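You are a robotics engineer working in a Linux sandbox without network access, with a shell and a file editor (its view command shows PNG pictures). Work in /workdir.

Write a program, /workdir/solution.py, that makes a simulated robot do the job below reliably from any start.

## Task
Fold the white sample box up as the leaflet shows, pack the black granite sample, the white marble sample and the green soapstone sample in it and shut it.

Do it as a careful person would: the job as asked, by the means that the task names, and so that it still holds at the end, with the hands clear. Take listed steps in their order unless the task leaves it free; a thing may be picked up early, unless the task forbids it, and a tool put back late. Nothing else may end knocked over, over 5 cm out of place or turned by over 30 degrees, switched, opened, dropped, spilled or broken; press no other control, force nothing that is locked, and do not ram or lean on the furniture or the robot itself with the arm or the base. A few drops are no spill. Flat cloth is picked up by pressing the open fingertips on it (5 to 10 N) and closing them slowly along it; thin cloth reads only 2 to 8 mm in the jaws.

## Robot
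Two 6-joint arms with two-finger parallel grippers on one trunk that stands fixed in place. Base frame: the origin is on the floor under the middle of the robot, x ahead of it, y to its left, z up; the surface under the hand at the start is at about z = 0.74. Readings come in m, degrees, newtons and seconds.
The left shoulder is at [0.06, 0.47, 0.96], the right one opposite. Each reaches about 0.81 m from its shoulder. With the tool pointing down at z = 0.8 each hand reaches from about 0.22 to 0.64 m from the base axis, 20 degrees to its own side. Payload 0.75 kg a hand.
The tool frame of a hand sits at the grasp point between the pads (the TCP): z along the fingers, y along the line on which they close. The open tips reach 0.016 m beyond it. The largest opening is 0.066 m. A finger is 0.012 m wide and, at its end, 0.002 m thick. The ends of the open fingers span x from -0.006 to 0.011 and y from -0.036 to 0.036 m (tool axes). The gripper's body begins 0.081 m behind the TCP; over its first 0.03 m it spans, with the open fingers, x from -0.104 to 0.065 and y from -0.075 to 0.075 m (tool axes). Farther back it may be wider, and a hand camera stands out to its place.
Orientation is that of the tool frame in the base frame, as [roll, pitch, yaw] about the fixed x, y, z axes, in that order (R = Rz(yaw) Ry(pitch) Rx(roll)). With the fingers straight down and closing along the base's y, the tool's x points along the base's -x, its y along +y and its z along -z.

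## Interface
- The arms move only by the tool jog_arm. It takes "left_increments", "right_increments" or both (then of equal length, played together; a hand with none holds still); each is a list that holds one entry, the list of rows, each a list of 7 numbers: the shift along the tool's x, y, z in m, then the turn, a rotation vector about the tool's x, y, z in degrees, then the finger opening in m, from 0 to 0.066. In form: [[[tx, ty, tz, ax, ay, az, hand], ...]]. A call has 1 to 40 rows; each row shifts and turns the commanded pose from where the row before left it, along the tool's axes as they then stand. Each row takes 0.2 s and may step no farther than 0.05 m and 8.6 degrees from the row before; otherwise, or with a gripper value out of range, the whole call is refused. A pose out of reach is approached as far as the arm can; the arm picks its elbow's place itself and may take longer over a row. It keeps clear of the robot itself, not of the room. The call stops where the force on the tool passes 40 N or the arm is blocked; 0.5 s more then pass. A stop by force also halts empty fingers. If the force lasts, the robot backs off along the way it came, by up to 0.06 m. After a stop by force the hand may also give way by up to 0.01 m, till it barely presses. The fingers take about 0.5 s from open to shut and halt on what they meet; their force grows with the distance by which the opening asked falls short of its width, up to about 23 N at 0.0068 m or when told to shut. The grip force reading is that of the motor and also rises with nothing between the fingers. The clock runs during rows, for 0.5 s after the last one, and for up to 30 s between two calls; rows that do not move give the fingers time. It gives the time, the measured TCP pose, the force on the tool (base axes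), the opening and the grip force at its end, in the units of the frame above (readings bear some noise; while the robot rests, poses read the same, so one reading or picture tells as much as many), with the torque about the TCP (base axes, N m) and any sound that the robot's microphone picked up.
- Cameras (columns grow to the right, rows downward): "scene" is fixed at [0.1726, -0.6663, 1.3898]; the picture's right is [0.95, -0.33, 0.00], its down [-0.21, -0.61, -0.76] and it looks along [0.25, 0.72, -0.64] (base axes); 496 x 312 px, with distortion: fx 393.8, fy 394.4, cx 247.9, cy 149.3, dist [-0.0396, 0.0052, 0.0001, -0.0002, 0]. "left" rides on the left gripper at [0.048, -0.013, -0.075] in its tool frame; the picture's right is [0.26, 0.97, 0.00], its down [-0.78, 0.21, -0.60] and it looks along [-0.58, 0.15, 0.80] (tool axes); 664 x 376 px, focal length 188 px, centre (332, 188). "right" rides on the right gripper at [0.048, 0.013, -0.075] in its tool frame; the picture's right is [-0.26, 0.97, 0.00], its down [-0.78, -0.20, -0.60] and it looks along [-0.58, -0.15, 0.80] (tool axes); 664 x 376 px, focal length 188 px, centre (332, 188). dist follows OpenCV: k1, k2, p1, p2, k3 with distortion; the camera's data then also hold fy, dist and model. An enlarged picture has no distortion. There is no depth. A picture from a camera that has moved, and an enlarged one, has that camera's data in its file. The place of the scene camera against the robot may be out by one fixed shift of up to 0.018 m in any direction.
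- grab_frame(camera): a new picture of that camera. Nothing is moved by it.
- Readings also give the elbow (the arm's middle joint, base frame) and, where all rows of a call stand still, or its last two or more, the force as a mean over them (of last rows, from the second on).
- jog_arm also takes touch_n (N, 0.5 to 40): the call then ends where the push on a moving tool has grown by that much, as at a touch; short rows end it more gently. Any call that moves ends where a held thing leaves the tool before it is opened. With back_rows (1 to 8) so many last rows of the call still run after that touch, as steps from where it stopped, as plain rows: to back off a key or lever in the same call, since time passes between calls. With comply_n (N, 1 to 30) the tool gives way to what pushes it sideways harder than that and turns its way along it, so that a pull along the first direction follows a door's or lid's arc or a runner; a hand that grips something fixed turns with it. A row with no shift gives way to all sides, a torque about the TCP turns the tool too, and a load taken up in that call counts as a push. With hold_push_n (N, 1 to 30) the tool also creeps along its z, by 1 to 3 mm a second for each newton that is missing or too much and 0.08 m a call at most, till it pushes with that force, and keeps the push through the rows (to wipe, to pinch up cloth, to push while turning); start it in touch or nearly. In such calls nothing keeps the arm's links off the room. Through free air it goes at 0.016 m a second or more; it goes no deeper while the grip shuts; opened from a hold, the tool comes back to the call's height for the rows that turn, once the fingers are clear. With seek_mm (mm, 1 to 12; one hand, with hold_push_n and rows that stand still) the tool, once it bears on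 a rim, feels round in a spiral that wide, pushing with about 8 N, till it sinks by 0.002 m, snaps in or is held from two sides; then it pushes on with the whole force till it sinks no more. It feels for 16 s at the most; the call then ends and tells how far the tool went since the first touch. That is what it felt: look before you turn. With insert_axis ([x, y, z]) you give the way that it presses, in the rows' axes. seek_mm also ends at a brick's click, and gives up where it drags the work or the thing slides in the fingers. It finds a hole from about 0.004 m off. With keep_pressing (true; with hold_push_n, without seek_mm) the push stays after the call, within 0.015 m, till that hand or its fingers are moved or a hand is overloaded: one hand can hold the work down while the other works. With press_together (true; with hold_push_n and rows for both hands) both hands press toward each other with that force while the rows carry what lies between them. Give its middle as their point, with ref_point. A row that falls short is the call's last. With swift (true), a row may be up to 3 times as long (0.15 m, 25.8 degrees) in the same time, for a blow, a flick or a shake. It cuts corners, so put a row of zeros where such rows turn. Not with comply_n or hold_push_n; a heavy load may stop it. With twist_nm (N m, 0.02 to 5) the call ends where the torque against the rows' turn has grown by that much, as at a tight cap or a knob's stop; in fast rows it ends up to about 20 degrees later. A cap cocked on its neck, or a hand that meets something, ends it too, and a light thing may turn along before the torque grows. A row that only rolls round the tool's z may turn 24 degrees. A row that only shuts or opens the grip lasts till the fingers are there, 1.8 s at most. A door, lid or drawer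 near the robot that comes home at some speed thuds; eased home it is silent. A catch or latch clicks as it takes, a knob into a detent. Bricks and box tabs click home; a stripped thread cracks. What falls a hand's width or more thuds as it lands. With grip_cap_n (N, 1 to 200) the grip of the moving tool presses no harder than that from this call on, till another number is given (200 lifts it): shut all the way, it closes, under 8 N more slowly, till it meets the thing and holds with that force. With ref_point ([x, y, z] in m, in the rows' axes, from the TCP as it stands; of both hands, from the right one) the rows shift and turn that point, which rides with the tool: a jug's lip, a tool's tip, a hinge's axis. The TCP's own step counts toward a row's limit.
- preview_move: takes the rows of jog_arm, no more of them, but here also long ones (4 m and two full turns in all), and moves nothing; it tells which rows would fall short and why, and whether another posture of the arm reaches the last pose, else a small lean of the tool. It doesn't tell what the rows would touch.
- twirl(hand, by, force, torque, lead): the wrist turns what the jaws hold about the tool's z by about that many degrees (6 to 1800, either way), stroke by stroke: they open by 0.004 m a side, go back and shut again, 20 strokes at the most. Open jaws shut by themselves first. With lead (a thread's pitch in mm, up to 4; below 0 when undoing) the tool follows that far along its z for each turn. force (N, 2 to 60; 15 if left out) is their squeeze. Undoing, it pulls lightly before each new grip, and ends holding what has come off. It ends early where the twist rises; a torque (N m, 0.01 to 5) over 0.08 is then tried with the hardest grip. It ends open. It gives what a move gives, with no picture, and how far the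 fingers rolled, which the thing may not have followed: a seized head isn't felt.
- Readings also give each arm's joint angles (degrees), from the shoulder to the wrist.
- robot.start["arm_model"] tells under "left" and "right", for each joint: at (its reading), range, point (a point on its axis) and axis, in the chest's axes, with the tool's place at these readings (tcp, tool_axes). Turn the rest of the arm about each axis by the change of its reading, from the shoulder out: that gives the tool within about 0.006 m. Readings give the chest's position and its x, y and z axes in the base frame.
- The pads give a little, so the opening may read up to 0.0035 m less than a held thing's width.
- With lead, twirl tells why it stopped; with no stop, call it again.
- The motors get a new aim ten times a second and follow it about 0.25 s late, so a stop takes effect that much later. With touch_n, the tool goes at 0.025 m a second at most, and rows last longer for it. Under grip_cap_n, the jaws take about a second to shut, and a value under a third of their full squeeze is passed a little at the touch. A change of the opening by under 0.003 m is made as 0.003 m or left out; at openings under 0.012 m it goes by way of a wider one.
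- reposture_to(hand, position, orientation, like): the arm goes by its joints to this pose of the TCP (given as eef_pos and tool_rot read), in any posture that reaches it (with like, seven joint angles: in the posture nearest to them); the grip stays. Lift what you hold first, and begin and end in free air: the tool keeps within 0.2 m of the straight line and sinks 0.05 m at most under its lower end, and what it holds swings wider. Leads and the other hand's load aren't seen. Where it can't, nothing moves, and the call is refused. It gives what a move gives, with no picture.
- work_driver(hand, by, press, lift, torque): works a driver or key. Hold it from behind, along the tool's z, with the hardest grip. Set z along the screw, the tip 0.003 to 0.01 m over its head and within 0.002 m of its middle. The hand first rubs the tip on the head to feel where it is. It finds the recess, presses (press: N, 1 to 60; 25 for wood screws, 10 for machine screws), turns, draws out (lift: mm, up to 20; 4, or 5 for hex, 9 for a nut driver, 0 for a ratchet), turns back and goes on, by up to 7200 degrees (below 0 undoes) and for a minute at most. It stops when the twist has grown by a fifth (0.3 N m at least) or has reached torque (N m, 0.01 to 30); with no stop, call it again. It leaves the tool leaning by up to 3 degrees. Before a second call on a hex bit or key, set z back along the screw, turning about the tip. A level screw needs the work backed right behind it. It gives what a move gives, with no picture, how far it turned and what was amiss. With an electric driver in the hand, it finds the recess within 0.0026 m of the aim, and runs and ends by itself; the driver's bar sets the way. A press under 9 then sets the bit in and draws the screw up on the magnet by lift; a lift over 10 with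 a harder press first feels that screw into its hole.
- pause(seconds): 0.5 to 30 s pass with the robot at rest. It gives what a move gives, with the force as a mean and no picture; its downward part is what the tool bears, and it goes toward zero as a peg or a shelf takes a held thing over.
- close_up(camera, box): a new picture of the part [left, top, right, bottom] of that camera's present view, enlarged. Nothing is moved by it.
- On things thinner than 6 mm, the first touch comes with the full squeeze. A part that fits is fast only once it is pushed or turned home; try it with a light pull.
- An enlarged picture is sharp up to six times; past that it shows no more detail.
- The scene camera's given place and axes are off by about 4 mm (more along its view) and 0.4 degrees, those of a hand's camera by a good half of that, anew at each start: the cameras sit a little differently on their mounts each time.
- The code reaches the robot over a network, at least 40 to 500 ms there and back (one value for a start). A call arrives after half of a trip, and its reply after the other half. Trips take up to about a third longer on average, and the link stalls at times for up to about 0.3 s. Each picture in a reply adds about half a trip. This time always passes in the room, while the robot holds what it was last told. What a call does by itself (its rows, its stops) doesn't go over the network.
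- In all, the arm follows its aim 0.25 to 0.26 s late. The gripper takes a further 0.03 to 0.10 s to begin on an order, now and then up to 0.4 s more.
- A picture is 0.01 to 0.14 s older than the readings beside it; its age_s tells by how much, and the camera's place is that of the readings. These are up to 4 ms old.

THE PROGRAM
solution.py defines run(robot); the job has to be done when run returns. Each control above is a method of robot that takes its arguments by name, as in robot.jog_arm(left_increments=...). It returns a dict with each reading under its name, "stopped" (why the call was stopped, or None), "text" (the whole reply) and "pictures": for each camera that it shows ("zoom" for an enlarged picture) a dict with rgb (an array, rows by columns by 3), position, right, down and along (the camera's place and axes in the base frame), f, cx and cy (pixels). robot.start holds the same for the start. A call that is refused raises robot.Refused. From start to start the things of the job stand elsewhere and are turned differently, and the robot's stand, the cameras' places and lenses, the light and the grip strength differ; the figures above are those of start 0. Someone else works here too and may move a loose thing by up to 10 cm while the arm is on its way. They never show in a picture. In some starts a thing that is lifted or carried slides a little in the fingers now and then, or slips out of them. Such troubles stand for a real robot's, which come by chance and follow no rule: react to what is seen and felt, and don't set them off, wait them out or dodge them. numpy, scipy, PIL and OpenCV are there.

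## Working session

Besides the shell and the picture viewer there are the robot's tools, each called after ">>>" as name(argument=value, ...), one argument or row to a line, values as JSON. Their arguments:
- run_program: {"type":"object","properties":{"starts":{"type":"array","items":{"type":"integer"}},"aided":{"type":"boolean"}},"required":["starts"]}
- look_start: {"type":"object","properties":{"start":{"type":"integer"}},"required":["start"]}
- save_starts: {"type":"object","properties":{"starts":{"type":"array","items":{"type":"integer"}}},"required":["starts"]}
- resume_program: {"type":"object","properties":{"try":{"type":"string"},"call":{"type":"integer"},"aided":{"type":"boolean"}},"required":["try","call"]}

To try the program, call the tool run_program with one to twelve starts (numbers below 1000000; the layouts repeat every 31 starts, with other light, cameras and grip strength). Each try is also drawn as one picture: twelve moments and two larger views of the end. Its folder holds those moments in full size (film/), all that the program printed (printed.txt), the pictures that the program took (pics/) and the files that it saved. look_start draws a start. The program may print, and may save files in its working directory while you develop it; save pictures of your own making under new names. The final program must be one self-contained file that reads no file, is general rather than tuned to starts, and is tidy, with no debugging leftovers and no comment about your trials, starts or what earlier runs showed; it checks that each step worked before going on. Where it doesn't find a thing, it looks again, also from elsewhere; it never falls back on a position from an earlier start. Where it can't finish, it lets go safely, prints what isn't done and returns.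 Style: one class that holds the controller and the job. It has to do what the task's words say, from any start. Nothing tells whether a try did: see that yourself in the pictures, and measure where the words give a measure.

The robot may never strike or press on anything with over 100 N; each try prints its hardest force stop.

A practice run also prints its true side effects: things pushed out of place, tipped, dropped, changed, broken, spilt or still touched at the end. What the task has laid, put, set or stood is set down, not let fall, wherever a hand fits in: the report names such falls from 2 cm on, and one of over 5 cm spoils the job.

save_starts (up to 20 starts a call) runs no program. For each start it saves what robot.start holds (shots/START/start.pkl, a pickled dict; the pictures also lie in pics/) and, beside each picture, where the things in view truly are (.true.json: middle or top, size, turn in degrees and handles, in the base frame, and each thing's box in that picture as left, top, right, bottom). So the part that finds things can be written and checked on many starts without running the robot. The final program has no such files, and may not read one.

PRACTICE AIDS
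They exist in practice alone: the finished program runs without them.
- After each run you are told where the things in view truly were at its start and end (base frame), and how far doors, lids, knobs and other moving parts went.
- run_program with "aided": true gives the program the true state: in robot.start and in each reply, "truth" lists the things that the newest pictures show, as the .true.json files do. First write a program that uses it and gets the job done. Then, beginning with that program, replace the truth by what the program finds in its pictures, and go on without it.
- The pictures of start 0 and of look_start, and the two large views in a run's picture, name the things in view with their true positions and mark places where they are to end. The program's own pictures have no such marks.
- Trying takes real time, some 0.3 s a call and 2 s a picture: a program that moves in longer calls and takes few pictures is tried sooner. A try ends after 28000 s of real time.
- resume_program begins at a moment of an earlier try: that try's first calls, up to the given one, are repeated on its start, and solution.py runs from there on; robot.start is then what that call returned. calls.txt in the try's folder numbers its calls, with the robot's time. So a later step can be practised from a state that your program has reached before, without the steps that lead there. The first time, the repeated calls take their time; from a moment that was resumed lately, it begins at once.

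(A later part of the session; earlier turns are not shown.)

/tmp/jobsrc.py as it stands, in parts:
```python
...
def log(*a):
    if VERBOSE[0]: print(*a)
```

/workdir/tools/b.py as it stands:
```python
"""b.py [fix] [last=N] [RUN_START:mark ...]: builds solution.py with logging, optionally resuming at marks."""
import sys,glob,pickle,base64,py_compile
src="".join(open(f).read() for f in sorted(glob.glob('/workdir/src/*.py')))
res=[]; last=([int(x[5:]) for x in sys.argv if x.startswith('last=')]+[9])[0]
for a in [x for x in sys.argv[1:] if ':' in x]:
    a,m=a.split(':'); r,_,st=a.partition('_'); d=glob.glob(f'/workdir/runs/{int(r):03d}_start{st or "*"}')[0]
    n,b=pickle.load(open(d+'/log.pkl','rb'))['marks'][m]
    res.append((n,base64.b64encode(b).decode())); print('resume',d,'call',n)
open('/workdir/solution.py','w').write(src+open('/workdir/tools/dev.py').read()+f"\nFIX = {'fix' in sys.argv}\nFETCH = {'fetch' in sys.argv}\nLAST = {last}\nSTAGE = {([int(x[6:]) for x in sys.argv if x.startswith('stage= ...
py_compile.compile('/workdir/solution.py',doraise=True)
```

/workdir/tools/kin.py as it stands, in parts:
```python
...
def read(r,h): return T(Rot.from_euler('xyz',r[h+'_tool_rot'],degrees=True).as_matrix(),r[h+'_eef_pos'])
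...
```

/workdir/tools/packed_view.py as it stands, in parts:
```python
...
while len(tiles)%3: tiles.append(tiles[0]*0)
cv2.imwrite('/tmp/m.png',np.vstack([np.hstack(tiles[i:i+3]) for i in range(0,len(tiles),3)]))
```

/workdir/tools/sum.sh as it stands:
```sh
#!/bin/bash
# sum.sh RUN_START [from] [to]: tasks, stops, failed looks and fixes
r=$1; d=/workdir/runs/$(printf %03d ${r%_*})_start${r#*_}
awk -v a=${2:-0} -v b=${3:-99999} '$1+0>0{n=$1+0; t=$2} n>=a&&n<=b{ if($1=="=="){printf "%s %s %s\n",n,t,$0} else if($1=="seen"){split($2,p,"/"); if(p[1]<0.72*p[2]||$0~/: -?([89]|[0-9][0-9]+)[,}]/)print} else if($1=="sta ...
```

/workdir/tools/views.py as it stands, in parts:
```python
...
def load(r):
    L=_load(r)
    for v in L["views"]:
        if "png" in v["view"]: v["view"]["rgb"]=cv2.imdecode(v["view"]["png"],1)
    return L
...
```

```bash
cd /workdir; python3 tools/b.py last=4; sed -n 425,476p src/40_fold.py; sed -n 630,690p src/40_fold.py; sed -n 1,125p src/35_look.py
```

```text
    def lift_stroke(self, name):
        """The stroke that folds a panel whose edge is off the table."""
        now = {panel: self.fold(panel) for panel in (name, "front", "top")}
        if name == "inner":
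            bent = now["top"] + now["inner"]
            keys = [(angle, bent + (max(bent, 24) - bent) * min(1, (angle - now["front"]) / 20))
                    for angle in np.linspace(now["front"], 96, 8)]
            schedule = [dict(front=angle, top=bent / 2, inner=bent / 2) for angle, bent in keys]
            return self.hook_stroke(name, schedule, (0, 22, -22))
        schedule = [{name: angle} for angle in self.sweep(now[name], OVERBEND[KIND[name]])]
        for folds in schedule if "side" in name else ():
            folds.update(dict.fromkeys(("front ear" + name[-1], "back ear" + name[-1]),
                                       np.interp(folds[name], (138, 160), (0, -78))))
        return self.hook_stroke(name, schedule, ALONG[name])

    def hook(self, name):
        """Folds a panel by its raised edge, well past the angle at which it is to rest."""
        hand, poses, stroke = self.set_up(lambda: self.lift_stroke(name))
        at = TIP + EY * np.sign(poses[0, :3, 1] @ stroke["out"]) * HOOK_GAP / 2
        rest = {"side": {name: 83, "front ear" + name[-1]: -30, "back ear" + name[-1]: -30},
                "inner": dict(front=45), "wing": {name: 93}, "flap": {name: 57}}[KIND[name]]
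        with self.stroke_by(hand, rest):
            self.move(hand, poses[1], 0.01, free=True)
            self.move(hand, poses[[2, 3, 3]], 0.004, push=np.outer([0, 0.5, 1], -HOOK_PUSH * stroke["out"]), at=at)
            self.sweep_through(hand, poses[4:-1], stroke["pushes"][1:], 0.005, stroke["gaps"][4:-1], at)
            self.move(hand, [poses[-2]] * (1 if name == "inner" else 15), push=0.8 * stroke["pushes"][-1], at=at)
            self.move(hand, poses[-1], 0.012)

    # ---------------------------------------------------------------- the front wall

    def clamp_stroke(self, name, hand=None):
        """The open fingers come down astride a wall; a given hand keeps toward the lid, out of the other's way."""
        flat, lean_out = self.crease(name, {name: 0.0}), 25 * np.cos(self.fold(name) * DEG)
        points = (np.array([(lean_out, 0, 65), (lean_out, 0, 35), (0, 0, 7)]) - 3.3 * EX * (name == "front")) * MM
        rolls = (-1,) if hand else (0, 5)
        styles = np.array(list(itertools.product((0, 20, -20, 40, -40), range(-45, 46, 9), (1, -1), rolls)))
        ways = np.array([self.straddle(flat, points + along * MM * EY, np.full(3, roll), lean, flip, np.zeros(3))
                         for along, lean, flip, roll in styles])
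        local = np.linalg.inv(self.box()) @ ways[:, -1]
        cost = (8 * np.abs(local[:, 1, 2] + 0.45) * (name != "front") + np.abs(styles) @ (0.04, 0.03, 0, 0.4)) * MM
        keep = (hand is None) | (local[:, 1, 2] < -0.25) & (local[:, 1, 3] > -5 * MM)
        return dict(ways=ways[keep], cost=cost[keep], gaps=[0.036 if self.packed else 0.06] * 3, folds=[{}] * 3,
                    hands=[hand] if hand else HANDS, touched=(name, "top", "inner") if name == "front" else (name,))

    def clamp(self, name, hand=None):
        """Squeezes a side upright and holds the box down by it."""
        hand, poses, _ = self.set_up(lambda: self.clamp_stroke(name, hand))
        self.move(hand, poses[1:], 0.012, free=True)
        self.move(hand, [poses[-1]] * 6, gap=np.linspace(0.05, 0, 6))
        self.hold_down(hand, [raised(poses[-1], -4 * MM)] * 2, (0.5, 1))

    # ---------------------------------------------------------------- the ears

    def touch(self, name, folds, point, axes):
        """Poses in which the shut fingers touch a panel's outer face with their tips by a point of its crease's frame.

        Also returns where on the panel they touch, in that frame.
        """
        rim = np.array([(4.5 + sx * np.interp(back, *np.array(FINGER).T[[0, 1]]),
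                         sy * np.interp(back, *np.array(FINGER).T[[0, 2]]), 16 - back)
                        for back in range(0, 57, 2) for sx in (1, -1) for sy in (1, -1)]) * MM
        panel = self.crease(name, folds)
        poses = self.poses_at(carry(panel, np.insert(point, 2, -CARD / 2, -1)), axes)
        rim = rim @ axes.transpose(0, 2, 1) + poses[:, None, :3, 3]
        local = carry(np.linalg.inv(self.panel_poses(folds)[name]), rim)
        depth = np.where(self.outside_by(name, local[..., :2]) < 0, local[..., 2], -1)
        poses[:, :3, 3] -= depth.max(1).clip(0)[:, None] * panel[:3, 2]
        return poses, carry(np.linalg.inv(panel), rim[np.arange(len(rim)), depth.argmax(1)])

    def poke_stroke(self, name, schedule, points, axes):
        """A stroke in which the shut fingers push a panel through a schedule of folds."""
        ways = [self.touch(name, folds, point, axes)[0] for folds, point in zip(schedule, points)]
        pushes = [self.crease(name, folds)[:3, 2] for folds in schedule]
        first, last = ways[0].copy(), ways[-1].copy()
        first[:, :3, 3] -= 6 * MM * pushes[0]
        last[:, :3, 3] -= 14 * MM * pushes[-1]
        ways = np.stack([raised(first, 0.04), first, *ways, last, raised(last, 0.05)], 1)
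        return dict(ways=ways, gaps=[0.0] * ways.shape[1], pushes=pushes, touched=(name,),
                    folds=schedule[:1] * 2 + schedule + schedule[-1:] * 2)

    def ear_stroke(self, name):
        """The tips push an ear round, at first low down and far out, where that tips its side the least."""
        end, wall, side = (1 if name[-1] == "R" else -1), (1 if name.startswith("back") else -1), "side" + name[-1]
        rest, axes, held = self.fold(side), self.attitudes(60, 12), self.fold("top") > 60
        first = min(self.fold(name), -42) if self.fold(name) < 0 else self.fold(name) - 8
        angles = self.sweep(first, OVERBEND["held ear" if held else KIND[name]], 24)
        yielding = (rest,) * 4 if held else (86, 84, rest, rest - 8)
        schedule = [{name: first}] + [{name: angle, side: np.interp(angle, (0, 45, 90, 150), yielding)}
                                      for angle in angles]
        points = [(np.interp(angle, (45, 90), (44, 38)) - 3 * wall, end * wall * np.interp(angle, (30, 75), (11, 5)))
                  for angle in np.r_[first, angles]]
        stroke = self.poke_stroke(name, schedule, np.array(points) * MM, axes)
        contact = self.touch(name, {name: 15, side: 86}, np.array(points[0]) * MM, axes)[1]
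        tipping = (23.5 * MM - end * wall * contact[:, 1]) / contact[:, 0]
        stroke["pushes"] = stroke["pushes"] * np.interp(np.r_[first, angles], (140, 178), (1, 5))[:, None]
        return dict(stroke, cost=20 * MM * tipping.clip(0.3) + 6 * MM * (1 + axes[:, 2, 2]),
                    holds=[(end * x, wall * y) for x in (0, -35) for y in (-30, 0)])

    def poke(self, name):
        """Folds an ear in, well past the angle at which it is to rest."""
        hand, poses, stroke = self.set_up(lambda: self.ear_stroke(name))
        side = "side" + name[-1]
        with self.stroke_by(hand, {side: max(self.fold(side) - 8, 62), name: 92 if self.fold("top") > 60 else 82}):
            self.move(hand, poses[1], 0.012, free=True)
            self.sweep_through(hand, poses[2:-2], stroke["pushes"], 0.008)
            self.move(hand, poses[-2:], 0.012)

    # ---------------------------------------------------------------- looking

    def viewpoint(self, hand, targets, faces, obstacles, unlike):
        """A pose in which a hand's camera sees most of some points, past its own fingers and the other arm.

        faces tell for each point from where it is best seen, and by their length how much it counts.
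        """
        weights = np.linalg.norm(faces, axis=1) / np.linalg.norm(faces, axis=1).sum()
        steps = np.arange(-0.12, 0.121, 0.06)
        floor = max(TABLE, obstacles[:, 2].max(initial=0) - 0.06)
        eyes = np.array(list(itertools.product(steps, steps, (0.19, 0.24, 0.3))))
        eyes += np.r_[(weights @ targets)[:2], floor]
        sights, blockers = targets - eyes[:, None], self.others(hand) - eyes[:, None]
        distance, along = np.linalg.norm(sights, axis=-1), unit(sights) @ blockers.transpose(0, 2, 1)
        aside = np.sum(blockers ** 2, -1)[:, None] - along ** 2
        blocked = (along > 0) & (along < distance[..., None]) & (aside < 0.02 ** 2)
        facing = np.interp(-np.sum(unit(sights) * unit(faces), -1), (-0.5, -0.1, 0.1, 0.45), (0.8, 0.2, 0.2, 1))
        worth = weights * ~blocked.any(2) * np.minimum(1, np.sqrt(0.22 / distance)) * facing
        axes, mount, blind = self.attitudes(45, 15), self.mount(hand), self.blind[hand]
        poses = self.poses_at(eyes[:, None], axes, mount[:3, 3])
        q, slack = self.readings_for(hand, poses)
        at_eye, at_axes = np.nonzero(slack > 6 * DEG)
        local = sights[at_eye].astype("f4") @ (axes @ mount[:3, :3]).astype("f4")[at_axes]
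        focal, centre = 0.53 * blind.shape[0], np.array(blind.shape[::-1]) / 2
        pixels = local[..., :2] / np.maximum(local[..., 2:], 5 * MM) * focal + centre
        clear = sample((~blind).view("u1"), pixels, cv2.BORDER_CONSTANT)
        poses, q = poses[at_eye, at_axes], q[at_eye, at_axes]
        merit = np.sum(worth[at_eye] * clear, 1)
        merit -= 0.02 * np.abs(q - self.goal[hand]).sum(1) + 0.1 * (1 + poses[:, 2, 2])
        for pose in unlike:
            merit -= 0.3 * (np.linalg.norm(poses[:, :3, 3] - pose[:3, 3], axis=1) < 0.1)
            merit -= 0.3 * (poses[:, :3, 0] @ pose[:3, 0] > 0.6)
        for part in np.array_split(np.argsort(-merit), 1 + len(merit) // 400):
            free = self.room(hand, poses[part], OPEN, (), np.vstack([obstacles, self.others(hand)])) > 8 * MM
            if free.any():
                return poses[part[free.argmax()]]
        raise Trouble(f"the {hand} hand has no room to look from")

    def look_over(self, hand, targets, faces, obstacles, seen_from):
        """Takes a picture of some points from a place other than those in seen_from, and adds the place to these."""
        other = OTHER[hand]
        busy = self.holding is not None and self.holding[0] == other or self.holds_stone(other)
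        if not busy and np.linalg.norm(self.tool(other)[:2, 3] - targets[:, :2].mean(0)) < 0.2:
            self.park(other)
        seen_from.append(self.viewpoint(hand, targets, faces, obstacles, seen_from))
        self.travel(hand, seen_from[-1], OPEN)
        return self.take(hand)

    def confirm(self, view, guess=None, widest=28, least=0):
        """Corrects the estimate by a picture, provided that the picture shows the box as it is thought to be.

        Returns None if it does not, and otherwise the panels that are not quite where they were looked for.
        """
        state, cov = self.state.copy(), self.cov.copy()
        shows, fitting = self.observe(view, guess, widest)
        if np.count_nonzero(shows & fitting) < max(least, 0.6 * np.count_nonzero(shows) - 6):
            self.state, self.cov = state, cov
            return None
        self.take_contents_along()
        shown, fitted = (np.bincount(self.edges[0][which], minlength=len(NAMES)) for which in (shows, shows & fitting))
        return [name for k, name in enumerate(NAMES) if name in self.loose() and fitted[k] < 0.5 * shown[k] - 4]

    def locked(self):
        """The panels that the tabs hold fast, with their angles."""
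        return LOCKED if self.clicks >= 2 else {}

    def loose(self):
        """The panels that have been bent and are not locked, with their angles."""
        return {name: self.fold(name) for name in NAMES if abs(self.fold(name)) > 4 and name not in self.locked()}

    def fit_box(self, view, outcomes, places=None, strict=True):
        """Searches a picture for the box and refines what is found. Tells whether the result fits the picture.

        A strict fit has to explain every panel, and may not turn one by much that no stroke has worked on.
        """
        state, cov = self.state.copy(), self.cov.copy()
        untouched = {name: angle for name, angle in self.loose().items() if name not in outcomes[0]}
        for last in (False, True):
            place, folds = self.search_box(view, outcomes, places)
            log("   found", place / (MM, MM, DEG), {n: round(a) for n, a in folds.items()})
            for name, angle in folds.items():
                self.expect(name, angle, 3)
            shift = place - self.state[BOX_AT:BOX_AT + 3]
            if places is not None:
                self.doubt_box(np.linalg.norm(shift[:2]), shift[2])
            guess = self.state.copy()
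            guess[BOX_AT:BOX_AT + 3] = place
            amiss = self.confirm(view, guess, 12, least=50)
            log("   amiss", amiss)
            surprising = strict and any(abs(self.fold(name) - angle) > 20 for name, angle in untouched.items())
            if amiss == [] and not surprising or amiss and last and not strict:
                return True
            self.state, self.cov = state.copy(), cov.copy()
            suspects = {*(amiss or NAMES), *("back" for name in amiss or () if PANELS[name][0] == "lid")}
            loose = {name: angle for name, angle in self.loose().items() if name in suspects - {"top", "inner"}}
            outcomes = [{**loose, **folds} for folds in outcomes]
        return False

    def survey(self, hand, *outcomes, moved=False, seen_from=None):
        """Looks at the box from above and brings its place and its folds up to date.

        outcomes give the folds that a stroke has changed, with the angles that it may have left them at.
        """
        outcomes = [{name: folds[name] for name in folds if name not in self.locked()} for folds in outcomes] or [{}]
        seen_from = [] if seen_from is None else seen_from
        for name in self.loose():
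            self.cov[(FOLD_AT + NAMES.index(name),) * 2] += (1.5 * DEG) ** 2
        for name, angle in {**outcomes[0], **self.locked()}.items():
            self.expect(name, angle, 10 if name in outcomes[0] else 0.3)
        self.doubt_box(3 * MM, 1 * DEG)
        for attempt in range(6):
            poses = self.panel_poses()
            parts = [carry(poses[name], np.c_[PANELS[name][3], np.zeros(len(PANELS[name][3]))] * MM) for name in NAMES]
            faces = [poses[name][:3, 2] * (1 + 12 * (name in outcomes[0]) / (len(outcomes[0]) or 1)) / len(part)
                     for name, part in zip(NAMES, parts) for _ in part]
            obstacles = np.vstack([self.card_points(folds) for folds in outcomes])
            view = self.look_over(hand, np.vstack(parts), np.array(faces), obstacles, seen_from)
            around = np.array(list(itertools.product(range(-2, 3), repeat=3))) * (0.05, 0.05, 15 * DEG)
            if not moved and self.fit_box(view, outcomes, strict=attempt == 0):
                return
            if self.fit_box(view, outcomes, self.state[BOX_AT:BOX_AT + 3] + around, strict=attempt == 0):
                return
            if attempt:
                self.let_go()
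```

>>> run_program(
  starts=[262],
  aided=true,
)

```text
start 262: the program ran to its end; ended at 628 s after 243 calls; force stops 1, the hardest at 40 N; side effects: none; picture: runs/073_start262/film.png
truly, at the start (base frame, m): white sample box middle [0.42, 0.112, 0.741], turned 155.0 degrees; black granite sample middle [0.318, 0.325, 0.749], turned -14.0 degrees; white sample box inside top [0.42, 0.111, 0.743], turned 155.0 degrees; white marble sample middle [0.629, 0.296, 0.749], turned 39.0 degrees; green soapstone sample middle [0.403, -0.268, 0.749], turned 126.0 degrees; white sample box right front ear middle [0.34, 0.257, 0.741], turned to -0.0 degrees (shut 90.0, open 0.0); white sample box lid middle [0.342, -0.054, 0.741], turned to -0.0 degrees (shut 90.0, open 0.0); white sample box right lid wing middle [0.229, -0.003, 0.741], turned to 0.0 degrees (shut 90.0, open 0.0); white sample box lid flap middle [0.306, -0.13, 0.741], turned to 0.0 degrees (shut 90.0, open 0.0); white sample box right side middle [0.299, 0.169, 0.741], turned to 0.0 degrees (shut 90.0, open 0.0); white sample box back wall middle [0.38, 0.027, 0.741], turned to -0.0 degrees (shut 90.0, open 0.0); white sample box right back ear middle [0.259, 0.085, 0.741], turned to 0.0 degrees (shut 90.0, open 0.0); white sample box front wall middle [0.461, 0.197, 0.741], turned to -0.0 degrees (shut 90.0, open 0.0); white sample box wall top middle [0.472, 0.221, 0.741], turned to -0.0 degrees (shut 90.0, open 0.0); white sample box inner wall middle [0.482, 0.244, 0.741], turned to 0.0 degrees (shut 90.0, open 0.0); white sample box left lid wing middle [0.453, -0.109, 0.741], turned to 0.0 degrees (shut 90.0, open 0.0)
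truly, at the end (base frame, m): white sample box middle [0.426, 0.099, 0.742], turned 143.0 degrees; black granite sample middle [0.318, 0.325, 0.749], turned -14.0 degrees; white sample box inside top [0.425, 0.097, 0.743], turned 143.0 degrees; white marble sample middle [0.629, 0.296, 0.749], turned 39.0 degrees; green soapstone sample middle [0.403, -0.268, 0.749], turned 126.0 degrees; white sample box right side middle [0.337, 0.166, 0.764], turned to 89.3 degrees (shut 90.0, open 0.0); white sample box wall top middle [0.467, 0.154, 0.787], turned to 90.3 degrees (shut 90.0, open 0.0); white sample box front wall middle [0.469, 0.156, 0.764], turned to 89.3 degrees (shut 90.0, open 0.0); white sample box inner wall middle [0.465, 0.15, 0.764], turned to 88.8 degrees (shut 90.0, open 0.0); white sample box left lid wing middle [0.413, -0.124, 0.742], turned to 0.1 degrees (shut 90.0, open 0.0); white sample box right back ear middle [0.312, 0.092, 0.764], turned to 77.1 degrees (shut 90.0, open 0.0); white sample box lid flap middle [0.265, -0.115, 0.742], turned to 0.0 degrees (shut 90.0, open 0.0); white sample box lid middle [0.316, -0.048, 0.741], turned to 0.0 degrees (shut 90.0, open 0.0); white sample box back wall middle [0.37, 0.023, 0.742], turned to -0.0 degrees (shut 90.0, open 0.0); white sample box left back ear middle [0.453, -0.014, 0.766], turned to 77.6 degrees (shut 90.0, open 0.0); white sample box right lid wing middle [0.215, 0.025, 0.742], turned to 0.2 degrees (shut 90.0, open 0.0)
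truly, parts that move: white sample box right front ear turns from 90 (shut) to 0 (open) degrees: -0 at the start, -44.3 to 159.1 on the way, 89.6 at the end; white sample box lid turns from 90 (shut) to 0 (open) degrees: -0 at the start, -0.1 to 0.2 on the way, 0 at the end; white sample box right lid wing turns from 90 (shut) to 0 (open) degrees: 0 at the start, 0 to 0.2 on the way, 0.2 at the end; white sample box lid flap turns from 90 (shut) to 0 (open) degrees: 0 at the start, 0 to 0 on the way, 0 at the end; white sample box right side turns from 90 (shut) to 0 (open) degrees: 0 at the start, 0 to 150.1 on the way, 89.3 at the end; white sample box back wall turns from 90 (shut) to 0 (open) degrees: -0 at the start, -0.6 to 0.3 on the way, -0 at the end; white sample box right back ear turns from 90 (shut) to 0 (open) degrees: 0 at the start, -44.2 to 149.4 on the way, 77.1 at the end; white sample box front wall turns from 90 (shut) to 0 (open) degrees: -0 at the start, -0.1 to 91.5 on the way, 89.3 at the end
The box is folded, packed and shut.
```

```bash
cd /workdir; cp tools/final_071.py solution.py; python3 - <<'E'
import glob,cv2,numpy as np
ps=sorted(glob.glob('runs/072_start262/pics/*.png'))
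print(len(ps),[p.split('/')[-1][:-4].replace('_left','l').replace('_right','r') for p in ps])
E
cat > tools/pm.py <<'E'
"""pm.py RUNDIR first last [cols] [width]: montage of a run's own pictures."""
import sys,glob,cv2,numpy as np
d=sys.argv[1]; ps=sorted(glob.glob(f'runs/{d}/pics/*.png'))
num=lambda p:int(p.split('/')[-1].split('_')[0])
if ',' in sys.argv[2]: want=[int(x) for x in sys.argv[2].split(',') if x]; ps=[p for p in ps if num(p) in want]; rest=sys.argv[3:]
else: ps=[p for p in ps if int(sys.argv[2])<=num(p)<=int(sys.argv[3])]; rest=sys.argv[4:]
cols=int(rest[0]) if rest else 4; w=int(rest[1]) if len(rest)>1 else 332
t=[]
for p in ps:
    im=cv2.resize(cv2.imread(p),(w,w*376//664),interpolation=cv2.INTER_AREA); cv2.putText(im,p.split('/')[-1][:-4],(4,14),0,.45,(0,255,255),1); t.append(im)
while len(t)%cols: t.append(t[0]*0)
cv2.imwrite('/tmp/m.png',np.vstack([np.hstack(t[i:i+cols]) for i in range(0,len(t),cols)]))
E
python3 tools/pm.py 072_start262 140 345
```

```text
90 ['000l', '000r', '000_scene', '003r', '004l', '007l', '010l', '014r', '017r', '020r', '027l', '040l', '060l', '063l', '073l', '079r', '102r', '114r', '122l', '131l', '140r', '149r', '157l', '166l', '170l', '179l', '183r', '191r', '199l', '214l', '224l', '226l', '228l', '238l', '246l', '256l', '260l', '269l', '275l', '285l', '289r', '299r', '304l', '307l', '329l', '332r', '341r', '343r', '345r', '355r', '360l', '380l', '383r', '393r', '398l', '421l', '423l', '429l', '433r', '441r', '447r', '455r', '459l', '467l', '471r', '487r', '492r', '509r', '514r', '524r', '530l', '544l', '555l', '560r', '575r', '579r', '589r', '592l', '600l', '602l', '608l', '616l', '625l', '632r', '638r', '648r', '656r', '661r', '669l', '688l']
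```

View /tmp/m.png

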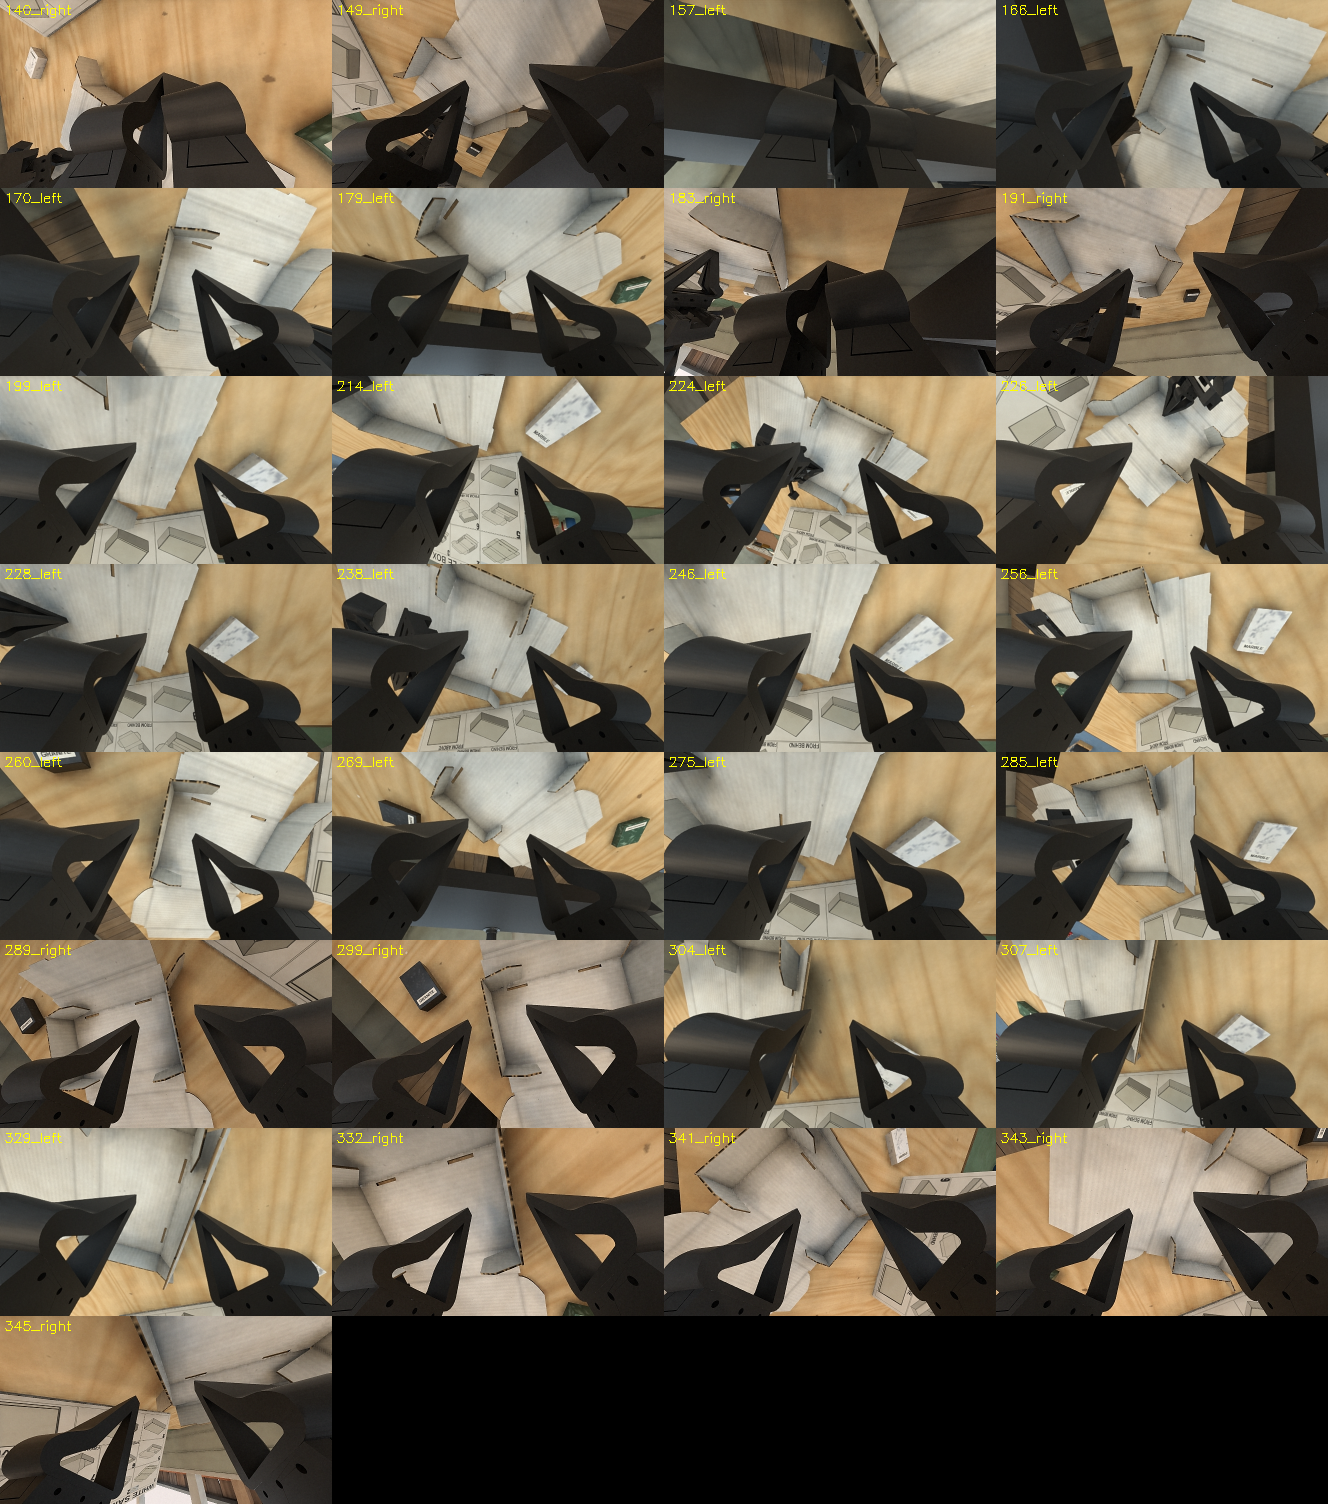

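```bash
cd /workdir; python3 tools/pm.py 072_start262 102,114,122,131,140,149 2 664; sed -n 95,150p runs/072_start262/calls.txt | awk '{printf "%s %s %s; ",$1,$2,substr($4,1,4)}'; echo; bash tools/sum.sh 73_262 | cut -c1-200 | grep -v "^ seen" | head -40
```

```text
95 239.8 jog_; 96 242.3 jog_; 97 245.5 jog_; 98 248.1 jog_; 99 250.1 jog_; 100 252.8 jog_; 101 260.3 jog_; 102 260.6 grab; 103 263.6 jog_; 104 270.0 jog_; 105 274.5 jog_; 106 276.1 jog_; 107 277.3 jog_; 108 285.1 jog_; 109 285.4 grab; 110 287.8 jog_; 111 290.5 jog_; 112 294.3 jog_; 113 296.9 jog_; 114 298.4 jog_; 115 301.1 jog_; 116 305.4 jog_; 117 305.6 grab; 118 308.8 jog_; 119 314.4 jog_; 120 322.6 jog_; 121 324.5 jog_; 122 325.5 jog_; 123 332.6 jog_; 124 332.8 grab; 125 335.3 jog_; 126 337.7 jog_; 127 340.3 jog_; 128 343.3 jog_; 129 344.7 jog_; 130 347.3 jog_; 131 352.3 jog_; 132 352.5 grab; 133 359.4 jog_; 134 361.6 jog_; 135 361.9 grab; 136 365.6 jog_; 137 368.0 jog_; 138 370.2 jog_; 139 373.9 jog_; 140 375.3 jog_; 141 377.3 jog_; 142 381.5 jog_; 143 381.8 grab; 144 388.0 jog_; 145 389.6 jog_; 146 394.2 jog_; 147 394.7 grab; 148 397.4 jog_; 149 399.8 jog_; 150 402.4 jog_; 
 stone err [-4. 2. 0.] 0
 stone err [-4. 5. 0.] 1
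 stone err [-6.5 1. 0. ] 2
 stone err [-3.5 5. 0. ] 1
 stone err [0. 1. 0.] 0
15 t34 sideR 0;
36 hook L tip 70,2,21 miss 2,2,10 F -0,1,4 g20.8 sideR=150.1 front earR=-44.3 back earR=-44.2 box 422,111,155 !! left force at 40 N
46 t109 == place the box 0;
 station [418. 111. 155.6] [380. 50. 145.] -4.24 1.66
57 t135 sideL 0;
91 t215 == place the box 0; 92 t217 front earR 0;
108 t271 back earL 0;
125 t328 back earR 0;
 station [384. 52.9 145. ] [480. 100. 145.] -8.58 0.64
149 t390 inner 0;
178 t469 == tuck the inner wall down 0;
 station [481.7 94.3 145.3] [420. 100. 145.] 1.58 2.67
218 nudge L tip -20,-64,9 miss 0,3,-0 F 1,0,1 g12.2 front=89.6 top=70.2 inner=106.7 sideL=83.2 !! left held thing left the tool; the commanded pose is now the measured on
223 nudge L tip -19,-66,5 miss 1,2,-2 F -9,1,24 g8.6 top=80.1 inner=100.5 !! heard: click, click
232 t599 == click the tabs home 0;
END {front: 89.3, top: 90.3, inner: 88.8, back: -0.0, lid: 0.0, flap: 0.0, sideR: 89.3, front earR: 89.6, back earR: 77.1, back earL: 77.6, wingL: 0.1} cpu 45
```

View /tmp/m.png

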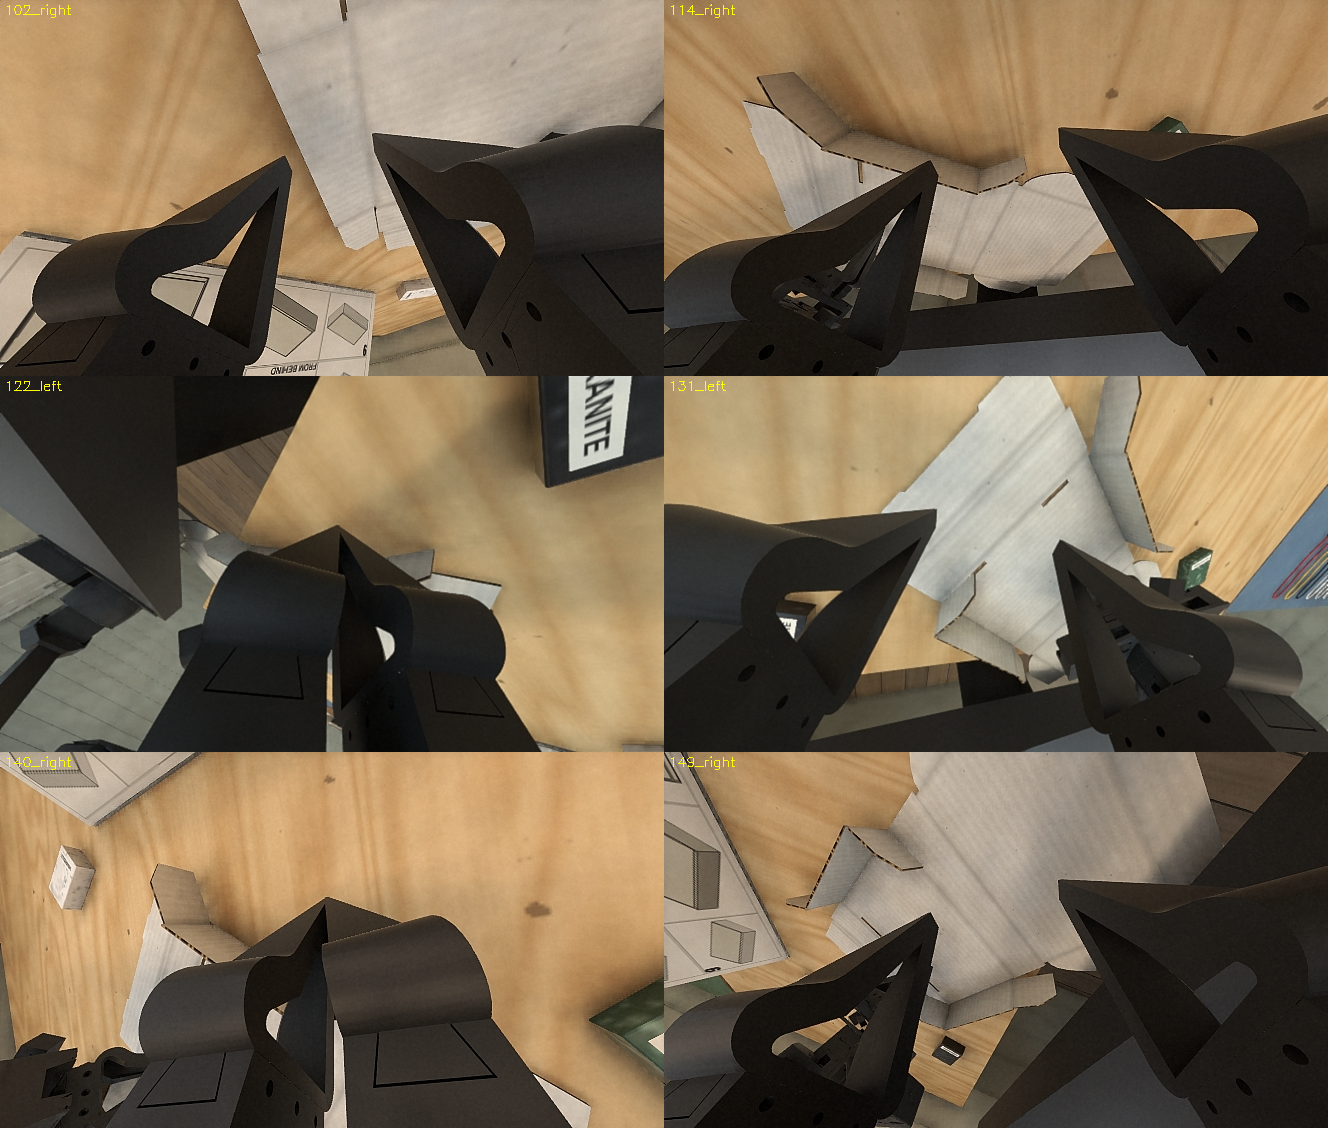

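```bash
cd /workdir; W=190 bash tools/w.sh 73_262 80 150 'seen|found|amiss|folds|==|earL'; cat tools/w.sh | head -20; sed -n 125,150p src/35_look.py; sed -n 1,125p src/25_find.py
```

```text
 seen 87/87 v13 [-2.1 1.5 1.3] {}
86 hook R tip -71,20,28 miss 1,-1,2 F -6,9,9 g28.1 sideL=138.5 feL=-6.4 beL=-6.4 
87 hook R tip -71,20,22 miss -2,-1,11 F -11,7,24 g21.6 sideL=150.3 feL=-37.4 beL=-37.4 
88 hook R tip -67,20,17 miss 1,-1,5 F -8,10,18 g21.6 sideL=160.8 feL=-78.6 beL=-78.5 
89 hook R tip -75,19,84 miss -5,-1,-1 F -0,-1,-5 g20.3 sideL=91.8 feL=-42.1 beL=-42.2 
 found [383.9 53.5 144.7] {sideL: 87, feL: 142, beL: -41}
 seen 139/168 v14 [-0.8 2.4 1.2] {feL: 184}
 amiss []
 folds {sideR: 84, feR: -18, beR: -19, sideL: 91, feL: 142, beL: -42}
== place the box 0
== fold the feR 0
 seen 5/6 v15 [-0.8 2.5 1.2] {feL: 184}
 found [389.2 50.5 145.5] {sideR: 69, feR: 84}
 seen 195/202 v16 [0.3 1.2 1.5] {feL: 184}
 amiss []
 folds {sideR: 73, feR: 83, beR: -19, sideL: 91, feL: 142, beL: -42}
== fold the beL 0
 seen 72/103 v17 [-1.5 1.1 0.9] {feL: 184}
117 poke R tip -173,87,10 miss 2,-3,1 F -2,-9,-5 g0.0 sideL=83.3 beL=-11.1 
118 poke R tip -87,96,21 miss -1,-3,2 F -2,8,3 g0.0 sideL=87.0 beL=53.0 
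119 poke R tip -82,54,24 miss -2,-1,2 F -1,10,3 g0.0 sideL=83.8 beL=122.4 
120 poke R tip -93,41,24 miss -4,-1,1 F 1,9,4 g0.0 sideL=82.9 beL=150.8 
121 poke R tip -77,49,73 miss 1,-1,-1 F 1,0,-6 g0.0 beL=78.0 
 found [383.5 49.1 144.9] {sideL: 84, beL: 79}
 seen 175/199 v18 [-0.9 1.9 0.9] {}
 amiss [feL]
 found [383.5 49.1 144.9] {feL: -23, sideL: 84, beL: 79}
 seen 173/180 v18 [-0.7 2.2 1. ] {}
 amiss []
 found [383.5 48.1 145.3] {sideL: 84, beL: 80}
 seen 177/199 v18 [-0.6 2.2 1. ] {}
 amiss [feL]
 found [383.5 48.1 145.3] {feL: -24, sideL: 84, beL: 80}
 seen 173/180 v18 [-0.7 2.2 1. ] {}
 amiss []
 found [384.5 53.1 144.9] {sideL: 84, beL: 79}
 seen 133/133 v19 [-2. 2.9 1. ] {feL: 184}
 amiss []
 folds {sideR: 73, feR: 83, beR: -19, sideL: 83, feL: 142, beL: 78}
== fold the beR 0
 seen 163/178 v20 [-2.2 3.2 1.1] {}
 found [479. 97. 145.] {sideR: 85}
 seen 201/205 v21 [-3.2 3.3 1.1] {}
 amiss []
 folds {sideR: 85, feR: 82, beR: -18, sideL: 84, feL: 142, beL: 77}
 seen 40/41 v22 [-2.3 2.6 1. ] {feL: 184}
 found [477.7 95.6 145.3] {sideR: 80, beR: 79}
 seen 177/180 v23 [-2.5 3.7 1.1] {feL: 184}
 amiss []
 folds {sideR: 75, feR: 82, beR: 78, sideL: 83, feL: 142, beL: 79}
== fold the inner 0
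#!/bin/bash
# w.sh RUN_START from to [regex]: compact call lines
r=$1; d=/workdir/runs/$(printf %03d ${r%_*})_start${r#*_}
awk -v a=$2 -v b=$3 '$1+0>0{n=$1+0} n>=a&&n<=b' $d/log.txt | grep -E "${4:-^[0-9]}" | grep -vE "^MARK|worth|^[0-9]+ t[0-9]+ *$" | sed -E "s/^([0-9]+) t[0-9]+ [a-zA-Z_<>]+:[0-9]+ /\1 /; s/ \(the readings.*//; s/; the commanded.*//; s/front ear/fe/g; s/back ear/be/g; s/stopped in row//; s/False False//; s/  */ /g; s/'//g" | cut -c1-${W:-150}
                self.let_go()
            if attempt % 2 and not self.holds_stone(OTHER[hand]):
                hand = OTHER[hand]
        raise Trouble("the box cannot be made out")

    @contextlib.contextmanager
    def stroke_by(self, hand, *outcomes):
        """Frames a stroke: whether it runs to its end or is stopped, a look then tells which outcome it had."""
        outcomes, before = list(outcomes), {name: self.fold(name) for name in outcomes[0]}
        try:
            yield outcomes
        except Upset:
            log("UPSET in stroke")
            self.free_hands()
            outcomes.append(before)
        self.survey(hand, *outcomes)

    def spot_stone(self, view, name, reach=None):
        """Brings a stone's pose up to date from a picture. Tells whether the picture shows it.

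        With a reach, it is sought only so far from where it is thought to be.
        """
        last = self.stones.get(name)
        pose = self.search_stone(view, name, *(() if reach is None else (last[:3, 3], reach)))
        if pose is not None:
            reversed_ends = last is not None and pose[:3, 0] @ last[:3, 0] <= 0

    # ---------------------------------------------------------------- finding things by their silhouettes

    def robot_solids(self):
        """The robot as convex solids, each given by its corners."""
        solids = [cuboid((-0.2, -0.6, TABLE), (BODY_FRONT, 0.6, BODY_TOP - 0.03))]
        for hand in HANDS:
            pose, points, _ = self.true_chain(hand)
            parts = self.finger_solids(self.opening(hand))
            parts += [cuboid(*block) * MM for block in HAND_BLOCKS[:1] + HAND_BLOCKS[2:]]
            solids += [carry(pose, part) for part in parts]
            ball = cuboid([-0.035] * 3, [0.035] * 3)
            solids += [np.vstack([points[k] + ball, points[k + 1] + ball]) for k in (1, 2)]
        return solids

    def finger_solids(self, gap):
        corners = self.hand_corners(gap)[-8 * len(FINGER):]
        return [corners[corners[:, 1] * s > -1e-9] for s in (1, -1)]

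    def finger_mask(self, view):
        """The pixels of a hand's camera that its own open fingers hide."""
        mask = self.cover(view, self.finger_solids(OPEN), camera=self.mount(view["hand"]))
        mask[-50:] = True
        return mask

    def stone_solids(self, without=None):
        return [carry(pose, cuboid(-STONE / 2, STONE / 2)) for name, pose in self.stones.items() if name != without]

    @staticmethod
    def leaflet_solid(pose):
        return carry(pose, cuboid((-LEAFLET[0] / 2, 0, -2 * MM), (LEAFLET[0] / 2, LEAFLET[1], 0)))

    def cover(self, view, solids, rim=0, camera=None):
        """The pixels that convex solids cover, with a rim of so many pixels."""
        camera = self.camera(view)[0] if camera is None else camera
        mask = np.zeros(view["grey"].shape, "u1")
        for corners in solids:
            depth = (corners - camera[:3, 3]) @ camera[:3, 2] - 10 * MM
            front, behind = corners[depth > 0], corners[depth <= 0]
            if len(front):
                share = depth[depth > 0, None] / (depth[depth > 0, None] - depth[depth <= 0])
                cuts = front[:, None] + share[..., None] * (behind - front[:, None])
                pixels = self.project(view, camera, np.vstack([front, cuts.reshape(-1, 3)]))[0]
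                cv2.fillConvexPoly(mask, cv2.convexHull(np.round(pixels * 8).astype("i4")), 1, shift=3)
        return (cv2.dilate(mask, np.ones((2 * rim + 1,) * 2, "u1")) if rim else mask) > 0

    def draw_box(self, view, camera, place=None, folds=None):
        """The box as the camera would see it: 1 on its white faces, 0 on its cut edges and all round it."""
        shift = np.eye(4) if place is None else flat_frame(*place) @ np.linalg.inv(self.box())
        poses = self.panel_poses(folds)
        owner, flat, starts, cut = self.corners
        poses = (shift @ np.array([poses[name] for name in NAMES]))[owner]
        lower = np.einsum("nij,nj->ni", poses[:, :3, :3], flat[:, 0]) + poses[:, :3, 3]
        outward = np.einsum("nij,nj->ni", poses[:, :3, :3], flat[:, 1])
        sight = camera[:3, 3] - lower
        near = (np.sum(sight * poses[:, :3, 2], 1) > CARD / 2)[:, None]
        faces = lower + np.array([near, ~near]) * poses[:, :3, 2] * CARD
        pixels = np.round(self.project(view, camera, faces)[0] * 8).astype("i4")
        striped = cut & (np.sum(sight * outward, 1) > 0)
        following = np.arange(1, len(owner) + 1)
        following[starts[1:] - 1] = starts[:-1]
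        stripes = np.stack([pixels[0], pixels[0, following], pixels[1, following], pixels[1]], 1)
        mask = np.zeros(view["grey"].shape, "u1")
        for k in np.argsort(np.maximum.reduceat(faces[..., 2].max(0), starts[:-1])):
            own = slice(starts[k], starts[k + 1])
            for stripe in stripes[own][striped[own]]:
                cv2.fillConvexPoly(mask, stripe, 0, shift=3)
            cv2.fillPoly(mask, [pixels[0, own]], 1, shift=3)
        return mask

    @staticmethod
    def model_corners():
        """The panels' corners: panel number, place and outward normal, each panel's first, and which start a cut."""
        owner, flat, cut = [], [], []
        for number, (_, _, _, outline, uncut) in enumerate(PANELS.values()):
            corners = np.c_[outline, np.zeros(len(outline))] * MM
            following = np.roll(corners, -1, 0)
            sense = np.sign(np.cross(corners, following)[:, 2].sum())
            flat += zip(corners, sense * np.cross(unit(following - corners), EZ))
            owner += [number] * len(corners)
            cut += [k not in uncut for k in range(len(corners))]
        return np.array(owner), np.array(flat), np.searchsorted(owner, np.arange(len(PANELS) + 1)), np.array(cut)

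    @staticmethod
    def support(evidence, mask):
        """The sum of the evidence under a mask."""
        x, y, width, height = cv2.boundingRect(mask.view("u1"))
        part = np.s_[y:y + height, x:x + width]
        return float(np.einsum("ij,ij->", evidence[part], mask[part].astype("f4")))

    def card_evidence(self, view):
        """How much each pixel speaks for the box's card; nothing where other things are known to be."""
        others = self.stone_solids() + ([] if self.leaflet is None else [self.leaflet_solid(self.leaflet)])
        camera = self.camera(view)[0]
        unknown = view["robot"] | self.cover(view, others, 2)
        rows, columns = np.indices(unknown.shape)
        rays = np.dstack([(np.dstack([columns, rows]) - view["centre"]) / view["focal"], np.ones(unknown.shape)])
        fall = np.maximum(-rays @ camera[2, :3], 0.5)
        area = ((camera[2, 3] - TABLE - 0.02) / view["focal"] / MM) ** 2 / fall ** 2
        return (view["card"] * ~unknown * area).astype("f4"), camera

    def search_box(self, view, outcomes=({},), places=None):
        """The place of the box and the angles of its loose folds that explain a picture best.

        outcomes give the loose folds with the angles that they may be expected at; places are where the box may be.
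        """
        evidence, camera = self.card_evidence(view)
        known = self.state[BOX_AT:BOX_AT + 3]
        spread = np.maximum(np.sqrt(np.diag(self.cov)[BOX_AT:BOX_AT + 3]), (4 * MM, 4 * MM, 1.5 * DEG))

        def score(place, folds):
            change = np.r_[(place - known) / spread, [(folds[name] - expected[name]) / 10 for name in folds]]
            return self.support(evidence, self.draw_box(view, camera, place, folds)) - 25 * np.log1p(change ** 2).sum()

        def settle_place(start, size=0.004, halvings=2):
            return climb(lambda place: score(place, folds), start, size * np.array([1, 1, 5]), halvings)

        found = []
        for expected in outcomes:
            place, folds = known, dict(expected)
            if places is not None:
                likely = sorted(places, key=lambda start: -score(start, folds))[:8]
                place = max((settle_place(start, 0.024, 3) for start in likely), key=lambda fit: fit[1])[0]
            for step, reach in ((3, 240), (3, 30), (1.5, 6)):
                place = settle_place(place)[0]
```

```bash
cd /workdir; sed -n 125,140p src/25_find.py; cat > tools/misjudged.py <<'E'
import sys,glob,re,pickle,collections,numpy as np
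rest=collections.defaultdict(list)
for run in sys.argv[1:]:
  for d in sorted(glob.glob(f'runs/{int(run):03d}_start*')):
    try: L=open(d+'/log.txt').read().split('\n')
    except OSError: continue
    task='';last=None;out=[];seen=set()
    for l in L:
        if l.startswith('=='): task=l[3:].replace('fold the ','')
        m=re.search(r'seen .* (v\d+) .*(\{.*\})',l)
        if m: last=(m[1],eval(m[2]))
        if l.strip().startswith('folds') and last:
            e={k:v for k,v in last[1].items() if abs(v)>18 and k not in('top','inner') and (k,v//10) not in seen}
            seen|={(k,v//10) for k,v in e.items()}
            if e: out.append(f'{task}|{last[0]} {e}'.replace("'",""))
    if out: print(d[5:].replace('_start','_'),'; '.join(out)[:330])
    for v in pickle.load(open(d+'/log.pkl','rb'))['views']:
        for n,a in v['truth'].items(): rest[n.rstrip('LR')].append(a)
print({k:np.percentile(v,[0,.5,99.5,100]).round().tolist() for k,v in rest.items()})
E
python3 tools/misjudged.py 63 64 65 67 73
```

```text
                place = settle_place(place)[0]
                for name in expected:
                    low, high = FOLD_RANGE[KIND[name]]
                    angles = np.arange(max(low, folds[name] - reach), min(high, folds[name] + reach), step)
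                    folds[name] = max([folds[name], *angles], key=lambda angle: score(place, {**folds, name: angle}))
            found.append((*settle_place(place), folds))
        place, _, folds = max(found, key=lambda fit: fit[1] + BENEFIT * (fit is found[0]))
        return place, folds

    def search_leaflet(self, views):
        """The pose of the leaflet, a sheet that leans back: paper inside its lower edges, wood outside."""
        slope, half = frame(turn(EX * LEAFLET_SLOPE)), LEAFLET[0] / 2
        probes = []
        for inset, sign in itertools.product((0.005, 0.015, 0.03), (1, -1)):
            foot = np.linspace((-half, sign * inset, 0), (half, sign * inset, 0), 20)
            flank = np.linspace((half - sign * inset, 0.01, 0), (half - sign * inset, 0.12, 0), 6)
067_193 shut the lid 0|v64 {lid: 45, flap: 82}; shut the lid 0|v67 {back: -40}; shut the lid 2|v74 {back: 27, lid: -41, flap: 53}; shut the lid 3|v77 {flap: 97}; shut the lid 4|v80 {back: 31}; shut the lid 5|v83 {flap: 198, back earR: -25, wingL: -25}; shut the lid 5|v87 {flap: 178}; shut the lid 5|v88 {flap: 142}
073_262 sideL 0|v14 {front earL: 184}; tuck the inner wall down 0|v33 {front earL: 153}
{'front': [0.0, 0.0, 90.0, 91.0], 'top': [0.0, 0.0, 94.0, 95.0], 'inner': [0.0, -0.0, 100.0, 103.0], 'back': [-0.0, -0.0, 91.0, 91.0], 'side': [0.0, 0.0, 92.0, 92.0], 'front ear': [-63.0, -42.0, 90.0, 91.0], 'back ear': [-43.0, -42.0, 96.0, 129.0], 'wing': [0.0, 0.0, 101.0, 106.0], 'lid': [-2.0, -2.0, 95.0, 95.0], 'flap': [-137.0, -79.0, 86.0, 88.0]}
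```

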